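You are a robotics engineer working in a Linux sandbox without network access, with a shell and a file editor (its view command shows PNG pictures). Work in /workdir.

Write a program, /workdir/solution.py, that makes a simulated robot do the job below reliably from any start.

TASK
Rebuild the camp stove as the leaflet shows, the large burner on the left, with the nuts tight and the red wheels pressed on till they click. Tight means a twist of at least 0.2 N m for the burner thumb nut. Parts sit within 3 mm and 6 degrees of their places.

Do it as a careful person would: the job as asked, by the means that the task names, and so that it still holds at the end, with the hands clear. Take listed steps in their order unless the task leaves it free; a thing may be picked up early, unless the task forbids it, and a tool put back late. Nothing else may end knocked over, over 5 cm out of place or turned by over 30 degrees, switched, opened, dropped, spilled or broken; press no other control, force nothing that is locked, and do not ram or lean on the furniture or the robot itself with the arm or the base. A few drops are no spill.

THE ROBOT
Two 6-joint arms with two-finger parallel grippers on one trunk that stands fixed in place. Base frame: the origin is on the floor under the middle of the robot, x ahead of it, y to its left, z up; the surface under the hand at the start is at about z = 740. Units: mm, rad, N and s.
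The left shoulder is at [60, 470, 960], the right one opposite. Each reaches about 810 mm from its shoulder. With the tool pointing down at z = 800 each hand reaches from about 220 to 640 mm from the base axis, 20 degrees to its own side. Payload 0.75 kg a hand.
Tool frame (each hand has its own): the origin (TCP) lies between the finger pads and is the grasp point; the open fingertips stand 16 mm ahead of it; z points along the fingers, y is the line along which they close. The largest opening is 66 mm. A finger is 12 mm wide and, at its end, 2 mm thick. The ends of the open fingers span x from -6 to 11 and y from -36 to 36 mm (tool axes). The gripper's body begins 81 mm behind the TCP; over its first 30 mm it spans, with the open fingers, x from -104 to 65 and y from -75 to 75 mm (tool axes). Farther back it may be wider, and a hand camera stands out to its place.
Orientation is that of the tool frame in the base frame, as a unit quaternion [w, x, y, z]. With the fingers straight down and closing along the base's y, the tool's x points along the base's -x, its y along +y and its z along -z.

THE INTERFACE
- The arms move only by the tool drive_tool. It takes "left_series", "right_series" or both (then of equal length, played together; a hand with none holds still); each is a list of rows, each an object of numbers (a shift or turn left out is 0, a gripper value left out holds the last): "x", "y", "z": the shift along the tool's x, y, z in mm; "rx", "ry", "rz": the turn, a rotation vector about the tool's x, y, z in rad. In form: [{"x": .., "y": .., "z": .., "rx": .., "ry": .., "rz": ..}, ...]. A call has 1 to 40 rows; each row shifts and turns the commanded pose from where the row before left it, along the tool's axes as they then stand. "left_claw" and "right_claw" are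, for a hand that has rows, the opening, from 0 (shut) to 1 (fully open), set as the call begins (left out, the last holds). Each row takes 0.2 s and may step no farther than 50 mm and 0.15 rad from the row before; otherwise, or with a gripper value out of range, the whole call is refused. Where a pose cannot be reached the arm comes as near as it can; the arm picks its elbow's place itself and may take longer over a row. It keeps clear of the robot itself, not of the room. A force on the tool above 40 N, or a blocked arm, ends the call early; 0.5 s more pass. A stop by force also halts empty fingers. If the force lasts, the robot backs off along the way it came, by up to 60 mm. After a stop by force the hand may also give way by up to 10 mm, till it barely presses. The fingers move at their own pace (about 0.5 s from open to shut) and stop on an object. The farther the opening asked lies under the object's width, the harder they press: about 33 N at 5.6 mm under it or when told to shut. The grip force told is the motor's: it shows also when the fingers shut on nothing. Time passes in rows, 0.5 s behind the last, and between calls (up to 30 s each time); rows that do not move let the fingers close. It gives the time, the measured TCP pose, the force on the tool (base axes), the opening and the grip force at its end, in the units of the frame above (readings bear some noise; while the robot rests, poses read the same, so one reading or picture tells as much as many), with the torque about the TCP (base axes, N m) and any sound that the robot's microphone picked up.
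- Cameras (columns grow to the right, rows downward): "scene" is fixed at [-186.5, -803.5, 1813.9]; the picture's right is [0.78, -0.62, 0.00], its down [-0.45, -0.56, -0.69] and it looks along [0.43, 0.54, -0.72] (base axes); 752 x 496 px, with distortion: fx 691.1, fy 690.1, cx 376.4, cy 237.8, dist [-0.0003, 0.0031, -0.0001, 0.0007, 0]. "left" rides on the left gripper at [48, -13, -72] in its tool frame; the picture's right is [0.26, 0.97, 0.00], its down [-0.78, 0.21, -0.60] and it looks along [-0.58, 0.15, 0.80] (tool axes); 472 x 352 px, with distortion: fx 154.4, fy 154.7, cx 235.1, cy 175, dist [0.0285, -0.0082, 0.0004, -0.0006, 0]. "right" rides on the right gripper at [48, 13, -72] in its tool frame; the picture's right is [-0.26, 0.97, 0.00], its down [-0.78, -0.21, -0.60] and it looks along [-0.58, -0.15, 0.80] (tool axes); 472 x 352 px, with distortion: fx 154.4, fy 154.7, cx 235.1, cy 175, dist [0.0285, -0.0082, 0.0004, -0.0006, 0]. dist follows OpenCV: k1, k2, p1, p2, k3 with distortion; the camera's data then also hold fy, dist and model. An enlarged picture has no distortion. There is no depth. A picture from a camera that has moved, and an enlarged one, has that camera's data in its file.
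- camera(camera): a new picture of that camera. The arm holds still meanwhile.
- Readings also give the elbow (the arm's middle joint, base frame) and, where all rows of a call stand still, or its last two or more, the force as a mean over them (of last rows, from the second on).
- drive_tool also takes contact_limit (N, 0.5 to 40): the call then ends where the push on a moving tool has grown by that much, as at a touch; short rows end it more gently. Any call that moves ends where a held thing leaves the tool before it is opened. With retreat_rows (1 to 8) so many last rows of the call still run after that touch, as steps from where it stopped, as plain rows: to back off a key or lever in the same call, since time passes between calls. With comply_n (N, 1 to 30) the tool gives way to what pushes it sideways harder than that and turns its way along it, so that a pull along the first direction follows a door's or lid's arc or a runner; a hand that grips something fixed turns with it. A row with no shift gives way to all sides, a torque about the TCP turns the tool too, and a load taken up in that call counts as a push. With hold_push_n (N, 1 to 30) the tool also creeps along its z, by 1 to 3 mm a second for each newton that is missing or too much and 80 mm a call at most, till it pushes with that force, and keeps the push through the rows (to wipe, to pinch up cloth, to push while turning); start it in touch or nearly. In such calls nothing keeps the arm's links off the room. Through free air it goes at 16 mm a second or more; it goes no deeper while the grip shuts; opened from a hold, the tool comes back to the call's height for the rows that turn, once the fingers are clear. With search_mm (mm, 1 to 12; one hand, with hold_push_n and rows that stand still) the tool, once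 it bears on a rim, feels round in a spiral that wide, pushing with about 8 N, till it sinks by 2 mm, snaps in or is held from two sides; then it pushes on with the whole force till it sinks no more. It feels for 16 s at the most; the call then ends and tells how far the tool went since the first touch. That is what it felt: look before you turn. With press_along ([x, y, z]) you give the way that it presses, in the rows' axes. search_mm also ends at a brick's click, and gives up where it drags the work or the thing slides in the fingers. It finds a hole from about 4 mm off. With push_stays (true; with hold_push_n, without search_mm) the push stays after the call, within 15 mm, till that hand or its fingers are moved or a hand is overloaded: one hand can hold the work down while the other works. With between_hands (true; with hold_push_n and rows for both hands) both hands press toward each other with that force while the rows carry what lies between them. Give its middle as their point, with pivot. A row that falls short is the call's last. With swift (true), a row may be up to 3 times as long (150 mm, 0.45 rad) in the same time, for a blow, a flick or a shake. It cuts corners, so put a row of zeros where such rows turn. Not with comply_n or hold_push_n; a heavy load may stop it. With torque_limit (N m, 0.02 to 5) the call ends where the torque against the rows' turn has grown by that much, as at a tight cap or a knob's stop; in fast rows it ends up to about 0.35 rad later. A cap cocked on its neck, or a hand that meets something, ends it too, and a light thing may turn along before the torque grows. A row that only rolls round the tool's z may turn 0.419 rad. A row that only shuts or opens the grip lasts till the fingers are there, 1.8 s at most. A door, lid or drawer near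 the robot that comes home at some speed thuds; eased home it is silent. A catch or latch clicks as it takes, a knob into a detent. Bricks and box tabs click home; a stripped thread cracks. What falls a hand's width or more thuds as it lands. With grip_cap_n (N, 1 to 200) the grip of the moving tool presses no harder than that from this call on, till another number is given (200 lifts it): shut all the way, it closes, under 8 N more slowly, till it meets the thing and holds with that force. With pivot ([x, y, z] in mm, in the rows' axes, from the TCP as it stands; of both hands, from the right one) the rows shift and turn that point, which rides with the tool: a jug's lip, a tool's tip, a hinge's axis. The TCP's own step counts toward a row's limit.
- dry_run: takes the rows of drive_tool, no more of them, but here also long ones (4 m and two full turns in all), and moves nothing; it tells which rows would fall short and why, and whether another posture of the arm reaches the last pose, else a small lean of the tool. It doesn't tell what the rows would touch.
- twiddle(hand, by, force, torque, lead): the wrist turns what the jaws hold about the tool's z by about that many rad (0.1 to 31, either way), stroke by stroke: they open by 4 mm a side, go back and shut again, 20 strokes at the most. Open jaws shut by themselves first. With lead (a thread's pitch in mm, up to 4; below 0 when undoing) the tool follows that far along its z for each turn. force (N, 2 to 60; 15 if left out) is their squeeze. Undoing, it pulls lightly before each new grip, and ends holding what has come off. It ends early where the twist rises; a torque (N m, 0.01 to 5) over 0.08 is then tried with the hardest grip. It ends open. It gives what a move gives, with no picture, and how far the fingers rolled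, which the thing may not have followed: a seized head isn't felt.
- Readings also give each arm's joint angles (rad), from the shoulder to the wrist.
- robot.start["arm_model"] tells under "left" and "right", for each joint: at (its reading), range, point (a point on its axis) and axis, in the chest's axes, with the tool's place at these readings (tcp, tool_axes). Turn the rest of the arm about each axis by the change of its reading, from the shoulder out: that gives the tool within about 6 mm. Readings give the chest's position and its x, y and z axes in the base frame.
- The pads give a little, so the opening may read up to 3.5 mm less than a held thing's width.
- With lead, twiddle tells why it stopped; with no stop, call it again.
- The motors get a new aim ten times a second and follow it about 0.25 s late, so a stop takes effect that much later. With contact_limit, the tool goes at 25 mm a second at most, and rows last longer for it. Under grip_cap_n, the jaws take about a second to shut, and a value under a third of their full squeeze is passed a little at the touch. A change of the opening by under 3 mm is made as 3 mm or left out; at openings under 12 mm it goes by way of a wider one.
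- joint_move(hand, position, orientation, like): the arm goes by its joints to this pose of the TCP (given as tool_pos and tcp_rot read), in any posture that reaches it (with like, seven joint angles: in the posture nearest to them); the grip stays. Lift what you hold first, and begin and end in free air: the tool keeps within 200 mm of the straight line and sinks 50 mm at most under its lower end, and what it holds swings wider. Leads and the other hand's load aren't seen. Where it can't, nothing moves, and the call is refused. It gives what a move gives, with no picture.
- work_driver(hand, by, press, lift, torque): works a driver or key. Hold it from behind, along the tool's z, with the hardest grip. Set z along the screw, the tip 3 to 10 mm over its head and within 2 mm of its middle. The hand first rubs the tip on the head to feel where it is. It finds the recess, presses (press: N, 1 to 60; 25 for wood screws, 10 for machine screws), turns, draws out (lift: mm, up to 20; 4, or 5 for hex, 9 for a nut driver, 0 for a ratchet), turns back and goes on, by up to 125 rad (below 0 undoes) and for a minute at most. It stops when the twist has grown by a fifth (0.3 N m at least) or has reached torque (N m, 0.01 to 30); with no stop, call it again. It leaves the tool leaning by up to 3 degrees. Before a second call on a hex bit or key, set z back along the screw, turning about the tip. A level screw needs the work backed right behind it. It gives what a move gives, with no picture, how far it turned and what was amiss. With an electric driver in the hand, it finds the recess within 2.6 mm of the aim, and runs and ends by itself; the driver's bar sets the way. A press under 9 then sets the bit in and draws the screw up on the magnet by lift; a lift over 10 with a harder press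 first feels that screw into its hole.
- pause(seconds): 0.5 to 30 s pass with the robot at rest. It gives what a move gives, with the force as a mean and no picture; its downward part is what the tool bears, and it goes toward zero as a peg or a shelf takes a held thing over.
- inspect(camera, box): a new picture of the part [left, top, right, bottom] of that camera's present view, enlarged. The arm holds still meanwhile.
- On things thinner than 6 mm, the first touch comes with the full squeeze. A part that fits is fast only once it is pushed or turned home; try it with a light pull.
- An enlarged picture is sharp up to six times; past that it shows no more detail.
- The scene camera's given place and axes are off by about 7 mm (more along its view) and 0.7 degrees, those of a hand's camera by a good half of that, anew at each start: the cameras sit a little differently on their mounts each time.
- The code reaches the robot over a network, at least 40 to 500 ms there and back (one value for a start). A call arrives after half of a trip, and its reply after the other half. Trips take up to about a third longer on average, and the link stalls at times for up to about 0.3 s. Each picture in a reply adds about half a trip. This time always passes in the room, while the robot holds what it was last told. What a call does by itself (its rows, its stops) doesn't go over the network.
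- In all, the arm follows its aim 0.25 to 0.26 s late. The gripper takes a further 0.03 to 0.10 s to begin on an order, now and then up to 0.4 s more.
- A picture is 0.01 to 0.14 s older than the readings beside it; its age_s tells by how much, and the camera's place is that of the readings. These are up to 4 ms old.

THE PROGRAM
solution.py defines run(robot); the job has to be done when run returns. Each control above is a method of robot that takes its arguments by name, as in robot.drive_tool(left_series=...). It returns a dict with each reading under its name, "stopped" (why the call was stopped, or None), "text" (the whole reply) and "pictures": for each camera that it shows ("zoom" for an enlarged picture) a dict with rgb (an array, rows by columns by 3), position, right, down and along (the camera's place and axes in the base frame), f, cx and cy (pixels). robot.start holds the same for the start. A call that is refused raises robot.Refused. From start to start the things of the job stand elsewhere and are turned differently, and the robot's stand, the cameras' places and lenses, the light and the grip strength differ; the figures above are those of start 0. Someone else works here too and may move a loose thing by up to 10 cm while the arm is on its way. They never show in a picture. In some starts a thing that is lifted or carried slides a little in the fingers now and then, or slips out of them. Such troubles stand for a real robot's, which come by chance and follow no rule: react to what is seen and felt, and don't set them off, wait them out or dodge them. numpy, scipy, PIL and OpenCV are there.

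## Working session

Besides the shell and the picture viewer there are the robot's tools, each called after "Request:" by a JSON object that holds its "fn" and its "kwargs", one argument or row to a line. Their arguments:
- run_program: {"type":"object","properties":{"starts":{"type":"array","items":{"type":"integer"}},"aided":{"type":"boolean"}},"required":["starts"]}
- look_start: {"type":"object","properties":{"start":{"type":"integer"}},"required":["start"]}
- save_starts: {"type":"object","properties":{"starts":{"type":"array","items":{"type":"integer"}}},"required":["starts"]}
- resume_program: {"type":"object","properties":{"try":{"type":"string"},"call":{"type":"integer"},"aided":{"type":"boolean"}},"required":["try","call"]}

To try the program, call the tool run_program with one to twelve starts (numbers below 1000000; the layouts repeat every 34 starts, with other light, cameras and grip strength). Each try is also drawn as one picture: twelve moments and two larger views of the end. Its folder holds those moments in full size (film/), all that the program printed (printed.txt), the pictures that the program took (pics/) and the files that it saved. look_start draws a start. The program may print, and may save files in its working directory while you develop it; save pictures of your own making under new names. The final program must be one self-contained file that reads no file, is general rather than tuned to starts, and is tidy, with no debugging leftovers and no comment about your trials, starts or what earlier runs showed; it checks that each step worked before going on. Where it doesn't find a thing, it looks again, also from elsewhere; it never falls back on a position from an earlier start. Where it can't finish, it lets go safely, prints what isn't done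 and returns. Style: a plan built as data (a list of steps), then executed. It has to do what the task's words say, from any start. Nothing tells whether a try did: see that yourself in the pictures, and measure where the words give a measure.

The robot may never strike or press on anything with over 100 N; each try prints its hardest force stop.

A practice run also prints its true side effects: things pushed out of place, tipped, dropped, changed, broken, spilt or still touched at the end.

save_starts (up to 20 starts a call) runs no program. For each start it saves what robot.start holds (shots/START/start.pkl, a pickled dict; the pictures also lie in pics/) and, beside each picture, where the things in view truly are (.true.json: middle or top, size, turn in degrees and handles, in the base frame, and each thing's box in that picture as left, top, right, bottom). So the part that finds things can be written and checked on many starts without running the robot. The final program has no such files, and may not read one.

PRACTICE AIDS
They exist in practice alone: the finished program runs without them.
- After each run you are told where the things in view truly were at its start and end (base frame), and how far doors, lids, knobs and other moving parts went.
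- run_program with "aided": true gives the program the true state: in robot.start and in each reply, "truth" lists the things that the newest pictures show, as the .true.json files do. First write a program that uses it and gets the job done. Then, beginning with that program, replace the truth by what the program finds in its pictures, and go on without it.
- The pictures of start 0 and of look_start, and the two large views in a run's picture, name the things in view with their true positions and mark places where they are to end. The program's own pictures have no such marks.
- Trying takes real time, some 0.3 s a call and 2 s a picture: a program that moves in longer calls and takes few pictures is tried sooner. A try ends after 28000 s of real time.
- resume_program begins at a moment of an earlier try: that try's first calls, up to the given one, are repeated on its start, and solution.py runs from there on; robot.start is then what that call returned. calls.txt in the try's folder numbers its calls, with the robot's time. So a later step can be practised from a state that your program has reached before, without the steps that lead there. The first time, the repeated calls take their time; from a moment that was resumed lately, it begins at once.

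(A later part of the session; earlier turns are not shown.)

Request:
{"fn": "run_program", "kwargs": {
  "starts": [69,36,37,38,39,41,42,46,47,60,66,67]
}}

```text
start 69: the program ran to its end; ended at 1814 s after 1041 calls; force stops 0; side effects: none; picture: runs/033_start69/film.png
truly, at the start (base frame, mm): stove body middle [450.0, -122.0, 792.0], turned 180.0 degrees; large burner dish middle [580.0, 145.0, 754.0], turned -7.0 degrees; large ribbed ring middle [468.0, 102.0, 752.0], turned -155.0 degrees; large plain ring middle [353.0, 201.0, 752.0], turned 86.0 degrees; large ribbed ring middle [426.0, 217.0, 752.0], turned -90.0 degrees; large burner plate middle [284.0, 122.0, 750.0], turned -21.0 degrees; pan support middle [538.0, 277.0, 781.0], turned -90.0 degrees; small burner dish middle [534.0, -381.0, 754.0], turned 26.0 degrees; small ribbed ring middle [422.0, -286.0, 752.0], turned -118.0 degrees; small plain ring middle [293.0, -569.0, 744.0], turned -94.0 degrees; small ribbed ring middle [404.0, -464.0, 752.0], turned 174.0 degrees; small burner plate middle [439.0, -584.0, 744.0], turned -85.0 degrees; pan support middle [573.0, -521.0, 779.0], turned 98.0 degrees; burner thumb nut middle [442.0, 293.0, 754.0], turned -66.0 degrees; gas control wheel middle [304.0, 324.0, 756.0], turned -72.0 degrees; burner thumb nut middle [351.0, -588.0, 746.0], turned 43.0 degrees
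truly, at the end (base frame, mm): stove body middle [452.0, -123.0, 792.0], turned 180.0 degrees; large burner dish middle [531.0, -138.0, 799.0], turned -48.0 degrees; pan support middle [372.0, -139.0, 821.0], turned 180.0 degrees; small burner dish middle [372.0, -138.0, 799.0], turned 62.0 degrees; small ribbed ring middle [371.0, -138.0, 809.0], turned -102.0 degrees; small plain ring middle [371.0, -137.0, 817.0], turned 143.0 degrees; small ribbed ring middle [371.0, -137.0, 825.0], turned -161.0 degrees; small burner plate middle [371.0, -136.0, 833.0], turned -71.0 degrees; pan support middle [532.0, -137.0, 821.0], turned 180.0 degrees; burner thumb nut middle [372.0, -137.0, 843.0], turned -176.0 degrees; burner thumb nut middle [532.0, -138.0, 843.0], turned 164.0 degrees; gas control wheel middle [372.0, -47.0, 800.0], turned -138.0 degrees; small burner board middle [430.0, -410.0, 744.0], turned -95.0 degrees; large burner board middle [451.0, 215.0, 744.0], turned -90.0 degrees
screw the thumb nut tight on the large burner: the thumb nut is not where it was
screw the thumb nut tight on the large burner: the thumb nut binds before it is down
The stove is rebuilt.

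start 36: the program ran to its end; ended at 1586 s after 820 calls; force stops 0; side effects: none; picture: runs/033_start36/film.png
truly, at the start (base frame, mm): stove body middle [463.0, 20.0, 792.0], turned -92.0 degrees; large burner dish middle [606.0, 283.0, 754.0], turned 170.0 degrees; large ribbed ring middle [392.0, 266.0, 752.0], turned 171.0 degrees; large plain ring middle [306.0, 314.0, 751.0], turned -93.0 degrees; large ribbed ring middle [424.0, 360.0, 752.0], turned -176.0 degrees; large burner plate middle [299.0, 215.0, 744.0], turned -96.0 degrees; pan support middle [628.0, 425.0, 779.0], turned -69.0 degrees; small burner dish middle [637.0, -216.0, 751.0], turned -99.0 degrees; small ribbed ring middle [472.0, -223.0, 752.0], turned 159.0 degrees; small plain ring middle [292.0, -102.0, 744.0], turned -18.0 degrees; small ribbed ring middle [442.0, -298.0, 752.0], turned 21.0 degrees; small burner plate middle [536.0, -202.0, 752.0], turned 22.0 degrees; pan support middle [613.0, -357.0, 781.0], turned -35.0 degrees; burner thumb nut middle [487.0, 450.0, 754.0], turned 149.0 degrees; gas control wheel middle [343.0, 407.0, 756.0], turned -86.0 degrees; burner thumb nut middle [453.0, -429.0, 754.0], turned -11.0 degrees
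truly, at the end (base frame, mm): stove body middle [464.0, 20.0, 792.0], turned -91.0 degrees; large burner dish middle [480.0, 99.0, 799.0], turned 146.0 degrees; large ribbed ring middle [481.0, 100.0, 825.0], turned 128.0 degrees; large plain ring middle [480.0, 100.0, 817.0], turned 145.0 degrees; large ribbed ring middle [481.0, 99.0, 809.0], turned 153.0 degrees; large burner plate middle [480.0, 99.0, 833.0], turned -94.0 degrees; pan support middle [481.0, 100.0, 821.0], turned -91.0 degrees; small burner dish middle [477.0, -61.0, 799.0], turned -75.0 degrees; small ribbed ring middle [477.0, -59.0, 809.0], turned 162.0 degrees; small plain ring middle [478.0, -60.0, 817.0], turned 32.0 degrees; small ribbed ring middle [477.0, -60.0, 825.0], turned -45.0 degrees; small burner plate middle [477.0, -60.0, 833.0], turned 8.0 degrees; pan support middle [478.0, -60.0, 821.0], turned -1.0 degrees; burner thumb nut middle [481.0, 100.0, 843.0], turned 53.0 degrees; burner thumb nut middle [478.0, -60.0, 842.0], turned -60.0 degrees; gas control wheel middle [388.0, -58.0, 800.0], turned 7.0 degrees
fit the small ribbed ring as layer 4: the small ribbed ring is not where it was
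The stove is rebuilt.

start 37: the program ran to its end; ended at 1490 s after 803 calls; force stops 0; side effects: none; picture: runs/033_start37/film.png
truly, at the start (base frame, mm): stove body middle [465.0, -25.0, 792.0], turned -90.0 degrees; large burner dish middle [549.0, 209.0, 754.0], turned -177.0 degrees; large ribbed ring middle [401.0, 187.0, 752.0], turned -67.0 degrees; large plain ring middle [312.0, 183.0, 752.0], turned -22.0 degrees; large ribbed ring middle [425.0, 287.0, 752.0], turned -90.0 degrees; large burner plate middle [298.0, 89.0, 744.0], turned -120.0 degrees; pan support middle [620.0, 352.0, 779.0], turned -79.0 degrees; small burner dish middle [296.0, -10.0, 746.0], turned 97.0 degrees; small ribbed ring middle [377.0, -265.0, 752.0], turned 44.0 degrees; small plain ring middle [294.0, -129.0, 744.0], turned 81.0 degrees; small ribbed ring middle [502.0, -289.0, 752.0], turned 79.0 degrees; small burner plate middle [300.0, -198.0, 749.0], turned 38.0 degrees; pan support middle [591.0, -424.0, 780.0], turned 15.0 degrees; burner thumb nut middle [478.0, 439.0, 746.0], turned 131.0 degrees; gas control wheel middle [372.0, 430.0, 748.0], turned 135.0 degrees; burner thumb nut middle [461.0, -424.0, 754.0], turned -26.0 degrees
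truly, at the end (base frame, mm): stove body middle [462.0, -23.0, 792.0], turned -90.0 degrees; large burner dish middle [476.0, 57.0, 799.0], turned 165.0 degrees; large ribbed ring middle [477.0, 57.0, 809.0], turned -53.0 degrees; large plain ring middle [476.0, 57.0, 817.0], turned -82.0 degrees; large burner plate middle [476.0, 56.0, 833.0], turned -135.0 degrees; pan support middle [478.0, 56.0, 821.0], turned -90.0 degrees; small burner dish middle [478.0, -103.0, 799.0], turned 55.0 degrees; small ribbed ring middle [477.0, -103.0, 809.0], turned 42.0 degrees; small plain ring middle [477.0, -103.0, 817.0], turned -169.0 degrees; small ribbed ring middle [477.0, -103.0, 825.0], turned 64.0 degrees; small burner plate middle [477.0, -104.0, 833.0], turned -42.0 degrees; pan support middle [478.0, -103.0, 821.0], turned 90.0 degrees; burner thumb nut middle [477.0, 57.0, 843.0], turned 22.0 degrees; gas control wheel middle [387.0, 57.0, 800.0], turned -159.0 degrees; burner thumb nut middle [477.0, -103.0, 842.0], turned -27.0 degrees; gas control wheel middle [387.0, -103.0, 800.0], turned 63.0 degrees
The stove is rebuilt.

start 38: the program ran to its end; ended at 1461 s after 847 calls; force stops 0; side effects: none; picture: runs/033_start38/film.png
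truly, at the start (base frame, mm): stove body middle [465.0, -125.0, 792.0], turned -90.0 degrees; large burner dish middle [547.0, 125.0, 754.0], turned 118.0 degrees; large ribbed ring middle [430.0, 98.0, 752.0], turned -87.0 degrees; large plain ring middle [400.0, 323.0, 749.0], turned 94.0 degrees; large ribbed ring middle [412.0, 184.0, 752.0], turned -87.0 degrees; large burner plate middle [278.0, 115.0, 750.0], turned 90.0 degrees; pan support middle [523.0, 269.0, 781.0], turned -90.0 degrees; small burner dish middle [594.0, -352.0, 754.0], turned -121.0 degrees; small ribbed ring middle [404.0, -355.0, 752.0], turned 72.0 degrees; small plain ring middle [301.0, -85.0, 744.0], turned 88.0 degrees; small ribbed ring middle [423.0, -462.0, 752.0], turned 5.0 degrees; small burner plate middle [330.0, -436.0, 752.0], turned -112.0 degrees; pan support middle [557.0, -482.0, 781.0], turned 85.0 degrees; burner thumb nut middle [389.0, 259.0, 754.0], turned 88.0 degrees; gas control wheel middle [355.0, 105.0, 756.0], turned -53.0 degrees; burner thumb nut middle [487.0, -593.0, 746.0], turned 5.0 degrees
truly, at the end (base frame, mm): stove body middle [465.0, -123.0, 792.0], turned -90.0 degrees; large burner dish middle [480.0, -44.0, 799.0], turned 88.0 degrees; large ribbed ring middle [479.0, -44.0, 809.0], turned -51.0 degrees; large plain ring middle [479.0, -44.0, 817.0], turned -45.0 degrees; large ribbed ring middle [480.0, -44.0, 825.0], turned -160.0 degrees; large burner plate middle [479.0, -44.0, 833.0], turned 87.0 degrees; pan support middle [481.0, -44.0, 821.0], turned 180.0 degrees; small burner dish middle [479.0, -203.0, 799.0], turned -105.0 degrees; small ribbed ring middle [480.0, -204.0, 825.0], turned 52.0 degrees; small plain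 ring middle [480.0, -203.0, 817.0], turned 142.0 degrees; small ribbed ring middle [479.0, -203.0, 809.0], turned 25.0 degrees; small burner plate middle [480.0, -203.0, 833.0], turned -119.0 degrees; pan support middle [480.0, -204.0, 821.0], turned 90.0 degrees; burner thumb nut middle [480.0, -43.0, 843.0], turned 89.0 degrees; gas control wheel middle [390.0, -43.0, 800.0], turned -106.0 degrees; burner thumb nut middle [480.0, -203.0, 842.0], turned 2.0 degrees
The stove is rebuilt.

start 39: the program ran to its end; ended at 1582 s after 849 calls; force stops 0; side effects: none; picture: runs/033_start39/film.png
truly, at the start (base frame, mm): stove body middle [523.0, -26.0, 792.0], turned -90.0 degrees; large burner dish middle [588.0, 213.0, 754.0], turned -90.0 degrees; large ribbed ring middle [488.0, 200.0, 752.0], turned -90.0 degrees; large plain ring middle [332.0, 290.0, 749.0], turned 121.0 degrees; large ribbed ring middle [475.0, 287.0, 752.0], turned -90.0 degrees; large burner plate middle [345.0, -14.0, 744.0], turned 160.0 degrees; pan support middle [640.0, 411.0, 778.0], turned 152.0 degrees; small burner dish middle [613.0, -257.0, 754.0], turned -88.0 degrees; small ribbed ring middle [508.0, -260.0, 752.0], turned -158.0 degrees; small plain ring middle [359.0, -440.0, 748.0], turned 17.0 degrees; small ribbed ring middle [467.0, -342.0, 752.0], turned 174.0 degrees; small burner plate middle [323.0, -290.0, 744.0], turned 30.0 degrees; pan support middle [699.0, -409.0, 779.0], turned -160.0 degrees; burner thumb nut middle [529.0, 452.0, 746.0], turned 77.0 degrees; gas control wheel middle [400.0, 447.0, 748.0], turned -150.0 degrees; burner thumb nut middle [577.0, -428.0, 754.0], turned 130.0 degrees
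truly, at the end (base frame, mm): stove body middle [522.0, -25.0, 792.0], turned -90.0 degrees; large burner dish middle [538.0, 55.0, 799.0], turned -109.0 degrees; pan support middle [640.0, 411.0, 778.0], turned 152.0 degrees; small burner dish middle [537.0, -106.0, 799.0], turned -72.0 degrees; small ribbed ring middle [537.0, -106.0, 809.0], turned -149.0 degrees; small plain ring middle [537.0, -106.0, 817.0], turned -63.0 degrees; small ribbed ring middle [538.0, -105.0, 825.0], turned -135.0 degrees; small burner plate middle [537.0, -107.0, 833.0], turned 89.0 degrees; pan support middle [699.0, -409.0, 779.0], turned -160.0 degrees; gas control wheel middle [400.0, 447.0, 748.0], turned -150.0 degrees; burner thumb nut middle [513.0, -9.0, 794.0], turned -93.0 degrees; gas control wheel middle [406.0, -503.0, 748.0], turned -64.0 degrees; large burner board middle [500.0, 285.0, 744.0], turned -90.0 degrees; small burner board middle [528.0, -332.0, 744.0], turned -88.0 degrees
fit the large dish as layer 1: the large dish has tipped in the fingers
fit the large dish as layer 1: the left arm stopped: stopped in row 4 (left hand): the held thing left the tool; the commanded pose is now the measured one
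fit the large ribbed ring as layer 2: the large ribbed ring has tipped in the fingers
fit the large ribbed ring as layer 2: the left arm stopped: stopped in row 10 (left hand): the held thing left the tool; the commanded pose is now the measured one
fit the large plain ring as layer 3: the large plain ring has tipped in the fingers
fit the large plate as layer 5: the large plate has tipped in the fingers
screw the thumb nut tight on the large burner: the thumb nut is not on its stud
screw the thumb nut tight on the large burner: the thumb nut is not on its stud
screw the thumb nut tight on the large burner: the thumb nut is not on its stud
screw the thumb nut tight on the large burner: the thumb nut is not on its stud
screw the thumb nut tight on the large burner: the thumb nut is not on its stud
screw the thumb nut tight on the large burner: the thumb nut is not on its stud
screw the thumb nut tight on the large burner: the thumb nut is not on its stud
screw the thumb nut tight on the large burner: the thumb nut does not go on
screw the thumb nut tight on the large burner: the thumb nut does not go on
not done: screw the thumb nut tight on the large burner
not done: screw the thumb nut tight on the small burner
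not done: set a pan support round the large burner
not done: set a pan support round the small burner
not done: press a red wheel on for the large burner
not done: press a red wheel on for the small burner
not done: check the pan support of the large burner
not done: check the pan support of the small burner

start 41: the program ran to its end; ended at 1593 s after 877 calls; force stops 0; side effects: none; picture: runs/033_start41/film.png
truly, at the start (base frame, mm): stove body middle [465.0, -25.0, 792.0], turned -90.0 degrees; large burner dish middle [541.0, 203.0, 754.0], turned -176.0 degrees; large ribbed ring middle [440.0, 182.0, 752.0], turned 164.0 degrees; large plain ring middle [297.0, 47.0, 744.0], turned 12.0 degrees; large ribbed ring middle [425.0, 287.0, 752.0], turned -90.0 degrees; large burner plate middle [305.0, 355.0, 752.0], turned -179.0 degrees; pan support middle [596.0, 385.0, 779.0], turned -58.0 degrees; small burner dish middle [538.0, -263.0, 754.0], turned -90.0 degrees; small ribbed ring middle [394.0, -223.0, 752.0], turned -179.0 degrees; small plain ring middle [301.0, -280.0, 752.0], turned -143.0 degrees; small ribbed ring middle [425.0, -337.0, 752.0], turned -90.0 degrees; small burner plate middle [665.0, -126.0, 744.0], turned 80.0 degrees; pan support middle [562.0, -404.0, 781.0], turned -92.0 degrees; burner thumb nut middle [466.0, 455.0, 746.0], turned -151.0 degrees; gas control wheel middle [329.0, 451.0, 748.0], turned -146.0 degrees; burner thumb nut middle [448.0, -418.0, 754.0], turned 145.0 degrees
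truly, at the end (base frame, mm): stove body middle [464.0, -24.0, 792.0], turned -90.0 degrees; large burner dish middle [479.0, 56.0, 799.0], turned 169.0 degrees; large ribbed ring middle [479.0, 56.0, 809.0], turned -176.0 degrees; large burner plate middle [478.0, 56.0, 833.0], turned -90.0 degrees; pan support middle [479.0, 57.0, 821.0], turned -90.0 degrees; small burner dish middle [479.0, -104.0, 799.0], turned -70.0 degrees; small ribbed ring middle [480.0, -104.0, 825.0], turned 114.0 degrees; small plain ring middle [479.0, -105.0, 817.0], turned -27.0 degrees; small ribbed ring middle [480.0, -104.0, 809.0], turned -79.0 degrees; small burner plate middle [479.0, -104.0, 833.0], turned 17.0 degrees; pan support middle [479.0, -104.0, 821.0], turned -89.0 degrees; gas control wheel middle [389.0, 56.0, 800.0], turned -97.0 degrees; burner thumb nut middle [479.0, -104.0, 842.0], turned 139.0 degrees; gas control wheel middle [389.0, -104.0, 800.0], turned 135.0 degrees; small burner board middle [450.0, -335.0, 744.0], turned -90.0 degrees; large burner board middle [450.0, 285.0, 744.0], turned -90.0 degrees
fit the large plain ring as layer 3: the fingers missed the large plain ring
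fit the large plain ring as layer 3: the large plain ring is not where it was
The stove is rebuilt.

start 42: the program ran to its end; ended at 1557 s after 882 calls; force stops 0; side effects: none; picture: runs/033_start42/film.png
truly, at the start (base frame, mm): stove body middle [515.0, 25.0, 792.0], turned -90.0 degrees; large burner dish middle [636.0, 274.0, 754.0], turned -163.0 degrees; large ribbed ring middle [488.0, 250.0, 752.0], turned -90.0 degrees; large plain ring middle [332.0, 361.0, 749.0], turned 94.0 degrees; large ribbed ring middle [475.0, 337.0, 752.0], turned -90.0 degrees; large burner plate middle [358.0, 209.0, 752.0], turned 75.0 degrees; pan support middle [560.0, 452.0, 781.0], turned 81.0 degrees; small burner dish middle [581.0, -231.0, 754.0], turned 0.0 degrees; small ribbed ring middle [500.0, -223.0, 752.0], turned 104.0 degrees; small plain ring middle [362.0, -447.0, 744.0], turned -16.0 degrees; small ribbed ring middle [506.0, -285.0, 752.0], turned -3.0 degrees; small burner plate middle [364.0, -267.0, 752.0], turned -106.0 degrees; pan support middle [659.0, -368.0, 779.0], turned -149.0 degrees; burner thumb nut middle [459.0, 494.0, 746.0], turned -11.0 degrees; gas control wheel middle [408.0, 489.0, 748.0], turned 103.0 degrees; burner thumb nut middle [441.0, -357.0, 754.0], turned -16.0 degrees
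truly, at the end (base frame, mm): stove body middle [515.0, 23.0, 792.0], turned -91.0 degrees; large burner dish middle [531.0, 102.0, 799.0], turned 180.0 degrees; large ribbed ring middle [530.0, 103.0, 809.0], turned -94.0 degrees; large plain ring middle [531.0, 103.0, 817.0], turned -63.0 degrees; large ribbed ring middle [531.0, 102.0, 825.0], turned -101.0 degrees; large burner plate middle [531.0, 102.0, 833.0], turned 92.0 degrees; pan support middle [531.0, 102.0, 821.0], turned -1.0 degrees; small burner dish middle [529.0, -57.0, 799.0], turned 12.0 degrees; small ribbed ring middle [529.0, -57.0, 809.0], turned 64.0 degrees; small plain ring middle [529.0, -57.0, 817.0], turned -92.0 degrees; small ribbed ring middle [529.0, -57.0, 825.0], turned -52.0 degrees; small burner plate middle [530.0, -57.0, 833.0], turned 140.0 degrees; pan support middle [530.0, -57.0, 821.0], turned -91.0 degrees; burner thumb nut middle [531.0, 103.0, 843.0], turned -129.0 degrees; gas control wheel middle [441.0, 104.0, 800.0], turned 85.0 degrees; burner thumb nut middle [528.0, -57.0, 842.0], turned -108.0 degrees
The stove is rebuilt.

start 46: the program ran to its end; ended at 1582 s after 864 calls; force stops 0; side effects: none; picture: runs/033_start46/film.png
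truly, at the start (base frame, mm): stove body middle [437.0, -78.0, 792.0], turned -90.0 degrees; large burner dish middle [583.0, 158.0, 754.0], turned 105.0 degrees; large ribbed ring middle [438.0, 150.0, 752.0], turned -90.0 degrees; large plain ring middle [324.0, 269.0, 752.0], turned -99.0 degrees; large ribbed ring middle [425.0, 237.0, 752.0], turned -90.0 degrees; large burner plate middle [644.0, -77.0, 744.0], turned 88.0 degrees; pan support middle [588.0, 310.0, 781.0], turned 64.0 degrees; small burner dish middle [617.0, -170.0, 746.0], turned 175.0 degrees; small ribbed ring middle [438.0, -300.0, 752.0], turned -90.0 degrees; small plain ring middle [291.0, -423.0, 751.0], turned -70.0 degrees; small ribbed ring middle [423.0, -405.0, 752.0], turned -123.0 degrees; small burner plate middle [531.0, -292.0, 752.0], turned -32.0 degrees; pan support middle [573.0, -426.0, 781.0], turned 127.0 degrees; burner thumb nut middle [396.0, 385.0, 746.0], turned 116.0 degrees; gas control wheel middle [314.0, 370.0, 753.0], turned 95.0 degrees; burner thumb nut middle [471.0, -539.0, 746.0], turned 114.0 degrees
truly, at the end (base frame, mm): stove body middle [437.0, -80.0, 792.0], turned -91.0 degrees; large burner dish middle [453.0, 0.0, 799.0], turned 81.0 degrees; large ribbed ring middle [453.0, 0.0, 809.0], turned -82.0 degrees; large burner plate middle [453.0, 0.0, 833.0], turned 109.0 degrees; pan support middle [453.0, -1.0, 821.0], turned -1.0 degrees; small burner dish middle [451.0, -160.0, 799.0], turned -173.0 degrees; small ribbed ring middle [450.0, -160.0, 825.0], turned -125.0 degrees; small plain ring middle [451.0, -159.0, 817.0], turned -60.0 degrees; small ribbed ring middle [450.0, -160.0, 809.0], turned -107.0 degrees; small burner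 plate middle [450.0, -159.0, 833.0], turned -62.0 degrees; pan support middle [452.0, -160.0, 821.0], turned 179.0 degrees; gas control wheel middle [363.0, 1.0, 800.0], turned -61.0 degrees; burner thumb nut middle [451.0, -160.0, 842.0], turned 131.0 degrees; gas control wheel middle [361.0, -159.0, 800.0], turned -99.0 degrees; small burner board middle [450.0, -385.0, 744.0], turned -90.0 degrees; large burner board middle [450.0, 235.0, 744.0], turned -90.0 degrees
The stove is rebuilt.

start 47: the program ran to its end; ended at 1550 s after 877 calls; force stops 0; side effects: none; picture: runs/033_start47/film.png
truly, at the start (base frame, mm): stove body middle [465.0, -125.0, 792.0], turned -90.0 degrees; large burner dish middle [584.0, 105.0, 754.0], turned -103.0 degrees; large ribbed ring middle [438.0, 100.0, 752.0], turned -90.0 degrees; large plain ring middle [335.0, 187.0, 752.0], turned -90.0 degrees; large ribbed ring middle [425.0, 187.0, 752.0], turned -90.0 degrees; large burner plate middle [277.0, -48.0, 744.0], turned -116.0 degrees; pan support middle [590.0, 252.0, 781.0], turned -41.0 degrees; small burner dish middle [591.0, -388.0, 753.0], turned 1.0 degrees; small ribbed ring middle [393.0, -372.0, 752.0], turned 56.0 degrees; small plain ring middle [454.0, -551.0, 752.0], turned -120.0 degrees; small ribbed ring middle [405.0, -436.0, 752.0], turned -90.0 degrees; small burner plate middle [301.0, -366.0, 752.0], turned -87.0 degrees; pan support middle [594.0, -548.0, 778.0], turned -173.0 degrees; burner thumb nut middle [450.0, 303.0, 754.0], turned -110.0 degrees; gas control wheel middle [345.0, 346.0, 748.0], turned 162.0 degrees; burner thumb nut middle [368.0, -533.0, 754.0], turned 127.0 degrees
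truly, at the end (base frame, mm): stove body middle [456.0, -130.0, 792.0], turned -88.0 degrees; large burner dish middle [469.0, -50.0, 799.0], turned -125.0 degrees; large ribbed ring middle [468.0, -50.0, 809.0], turned -62.0 degrees; large plain ring middle [468.0, -49.0, 817.0], turned -43.0 degrees; large ribbed ring middle [468.0, -50.0, 825.0], turned -61.0 degrees; large burner plate middle [468.0, -50.0, 833.0], turned -100.0 degrees; pan support middle [469.0, -51.0, 821.0], turned -88.0 degrees; small burner dish middle [473.0, -209.0, 799.0], turned 32.0 degrees; small ribbed ring middle [474.0, -209.0, 825.0], turned 54.0 degrees; small plain ring middle [474.0, -209.0, 817.0], turned -68.0 degrees; small ribbed ring middle [474.0, -209.0, 809.0], turned -30.0 degrees; small burner plate middle [474.0, -209.0, 833.0], turned -123.0 degrees; pan support middle [474.0, -209.0, 821.0], turned -88.0 degrees; burner thumb nut middle [468.0, -50.0, 843.0], turned -112.0 degrees; gas control wheel middle [378.0, -52.0, 800.0], turned -154.0 degrees; burner thumb nut middle [474.0, -209.0, 842.0], turned 122.0 degrees
The stove is rebuilt.

start 60: the program ran to its end; ended at 1670 s after 903 calls; force stops 0; side effects: none; picture: runs/033_start60/film.png
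truly, at the start (base frame, mm): stove body middle [434.0, -12.0, 792.0], turned -8.0 degrees; large burner dish middle [697.0, 228.0, 746.0], turned -77.0 degrees; large ribbed ring middle [436.0, 196.0, 752.0], turned -93.0 degrees; large plain ring middle [343.0, 300.0, 752.0], turned -37.0 degrees; large ribbed ring middle [427.0, 283.0, 752.0], turned -93.0 degrees; large burner plate middle [325.0, 174.0, 752.0], turned 157.0 degrees; pan support middle [604.0, 385.0, 778.0], turned 17.0 degrees; small burner dish middle [527.0, -325.0, 754.0], turned 78.0 degrees; small ribbed ring middle [416.0, -224.0, 752.0], turned 10.0 degrees; small plain ring middle [270.0, -423.0, 751.0], turned 14.0 degrees; small ribbed ring middle [416.0, -332.0, 752.0], turned -115.0 degrees; small burner plate middle [293.0, -216.0, 749.0], turned -130.0 degrees; pan support middle [540.0, -459.0, 780.0], turned -168.0 degrees; burner thumb nut middle [487.0, 448.0, 746.0], turned -140.0 degrees; gas control wheel middle [330.0, 432.0, 748.0], turned 64.0 degrees; burner thumb nut middle [422.0, -428.0, 754.0], turned -97.0 degrees
truly, at the end (base frame, mm): stove body middle [433.0, -12.0, 792.0], turned -8.0 degrees; large burner dish middle [356.0, 13.0, 799.0], turned -144.0 degrees; large ribbed ring middle [356.0, 13.0, 809.0], turned -124.0 degrees; large plain ring middle [356.0, 14.0, 817.0], turned -78.0 degrees; large ribbed ring middle [355.0, 13.0, 825.0], turned -137.0 degrees; large burner plate middle [355.0, 13.0, 833.0], turned 128.0 degrees; pan support middle [356.0, 14.0, 821.0], turned -8.0 degrees; small burner dish middle [514.0, -9.0, 799.0], turned 154.0 degrees; small ribbed ring middle [514.0, -8.0, 809.0], turned 83.0 degrees; small plain ring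 middle [514.0, -8.0, 817.0], turned -34.0 degrees; small ribbed ring middle [514.0, -8.0, 825.0], turned -24.0 degrees; small burner plate middle [514.0, -8.0, 833.0], turned -174.0 degrees; pan support middle [516.0, -8.0, 821.0], turned -97.0 degrees; burner thumb nut middle [356.0, 13.0, 843.0], turned 138.0 degrees; gas control wheel middle [344.0, -76.0, 800.0], turned -131.0 degrees; burner thumb nut middle [515.0, -8.0, 843.0], turned 78.0 degrees
The stove is rebuilt.

start 66: the program ran to its end; ended at 1528 s after 825 calls; force stops 0; side effects: none; picture: runs/033_start66/film.png
truly, at the start (base frame, mm): stove body middle [465.0, -25.0, 792.0], turned -90.0 degrees; large burner dish middle [538.0, 213.0, 754.0], turned -90.0 degrees; large ribbed ring middle [394.0, 201.0, 752.0], turned 102.0 degrees; large plain ring middle [452.0, 372.0, 752.0], turned 101.0 degrees; large ribbed ring middle [425.0, 287.0, 752.0], turned -90.0 degrees; large burner plate middle [299.0, 172.0, 752.0], turned -105.0 degrees; pan support middle [588.0, 352.0, 781.0], turned -128.0 degrees; small burner dish middle [655.0, -119.0, 746.0], turned 151.0 degrees; small ribbed ring middle [478.0, -256.0, 752.0], turned -175.0 degrees; small plain ring middle [316.0, -145.0, 744.0], turned -85.0 degrees; small ribbed ring middle [393.0, -283.0, 752.0], turned -108.0 degrees; small burner plate middle [303.0, 72.0, 744.0], turned -3.0 degrees; pan support middle [506.0, -434.0, 781.0], turned -5.0 degrees; burner thumb nut middle [468.0, 451.0, 746.0], turned -127.0 degrees; gas control wheel middle [290.0, 379.0, 755.0], turned -103.0 degrees; burner thumb nut middle [386.0, -463.0, 751.0], turned -2.0 degrees
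truly, at the end (base frame, mm): stove body middle [465.0, -25.0, 792.0], turned -90.0 degrees; large burner dish middle [480.0, 56.0, 799.0], turned -108.0 degrees; large ribbed ring middle [481.0, 55.0, 809.0], turned 115.0 degrees; large plain ring middle [480.0, 55.0, 817.0], turned 112.0 degrees; large ribbed ring middle [480.0, 55.0, 825.0], turned -81.0 degrees; large burner plate middle [480.0, 55.0, 833.0], turned -47.0 degrees; pan support middle [481.0, 54.0, 821.0], turned 180.0 degrees; small burner dish middle [480.0, -105.0, 799.0], turned -180.0 degrees; small ribbed ring middle [479.0, -105.0, 825.0], turned 170.0 degrees; small plain ring middle [481.0, -104.0, 817.0], turned -74.0 degrees; small ribbed ring middle [480.0, -105.0, 809.0], turned -106.0 degrees; small burner plate middle [480.0, -104.0, 833.0], turned -43.0 degrees; pan support middle [480.0, -105.0, 821.0], turned 0.0 degrees; burner thumb nut middle [480.0, 55.0, 843.0], turned -161.0 degrees; gas control wheel middle [390.0, -105.0, 800.0], turned 27.0 degrees; burner thumb nut middle [480.0, -105.0, 842.0], turned 84.0 degrees
The stove is rebuilt.

start 67: the program ran to its end; ended at 1569 s after 893 calls; force stops 0; side effects: none; picture: runs/033_start67/film.png
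truly, at the start (base frame, mm): stove body middle [456.0, -12.0, 792.0], turned 176.0 degrees; large burner dish middle [595.0, 210.0, 753.0], turned -45.0 degrees; large ribbed ring middle [465.0, 254.0, 752.0], turned -89.0 degrees; large plain ring middle [470.0, 158.0, 744.0], turned -109.0 degrees; large ribbed ring middle [450.0, 341.0, 752.0], turned -89.0 degrees; large burner plate middle [326.0, 298.0, 752.0], turned 61.0 degrees; pan support middle [581.0, 415.0, 781.0], turned 26.0 degrees; small burner dish middle [535.0, -197.0, 754.0], turned -90.0 degrees; small ribbed ring middle [435.0, -184.0, 752.0], turned -90.0 degrees; small plain ring middle [283.0, -391.0, 749.0], turned 94.0 degrees; small ribbed ring middle [422.0, -271.0, 752.0], turned -90.0 degrees; small burner plate middle [421.0, -376.0, 752.0], turned -167.0 degrees; pan support middle [600.0, -394.0, 778.0], turned 122.0 degrees; burner thumb nut middle [341.0, 501.0, 746.0], turned -45.0 degrees; gas control wheel middle [311.0, 429.0, 754.0], turned -41.0 degrees; burner thumb nut middle [368.0, -289.0, 754.0], turned -90.0 degrees
truly, at the end (base frame, mm): stove body middle [451.0, -19.0, 792.0], turned 176.0 degrees; large burner dish middle [530.0, -40.0, 799.0], turned -20.0 degrees; large ribbed ring middle [530.0, -40.0, 809.0], turned -65.0 degrees; large plain ring middle [529.0, -40.0, 817.0], turned -75.0 degrees; large burner plate middle [529.0, -38.0, 833.0], turned 112.0 degrees; pan support middle [369.0, -29.0, 821.0], turned -3.0 degrees; small burner dish middle [371.0, -28.0, 799.0], turned -70.0 degrees; small ribbed ring middle [369.0, -29.0, 809.0], turned -89.0 degrees; small plain ring middle [370.0, -29.0, 817.0], turned 33.0 degrees; small ribbed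 ring middle [369.0, -29.0, 825.0], turned -87.0 degrees; small burner plate middle [369.0, -29.0, 833.0], turned -140.0 degrees; pan support middle [530.0, -38.0, 821.0], turned 176.0 degrees; burner thumb nut middle [370.0, -28.0, 843.0], turned -44.0 degrees; gas control wheel middle [376.0, 61.0, 800.0], turned 0.0 degrees; burner thumb nut middle [530.0, -39.0, 843.0], turned -42.0 degrees; gas control wheel middle [536.0, 51.0, 800.0], turned 68.0 degrees
The stove is rebuilt.
```

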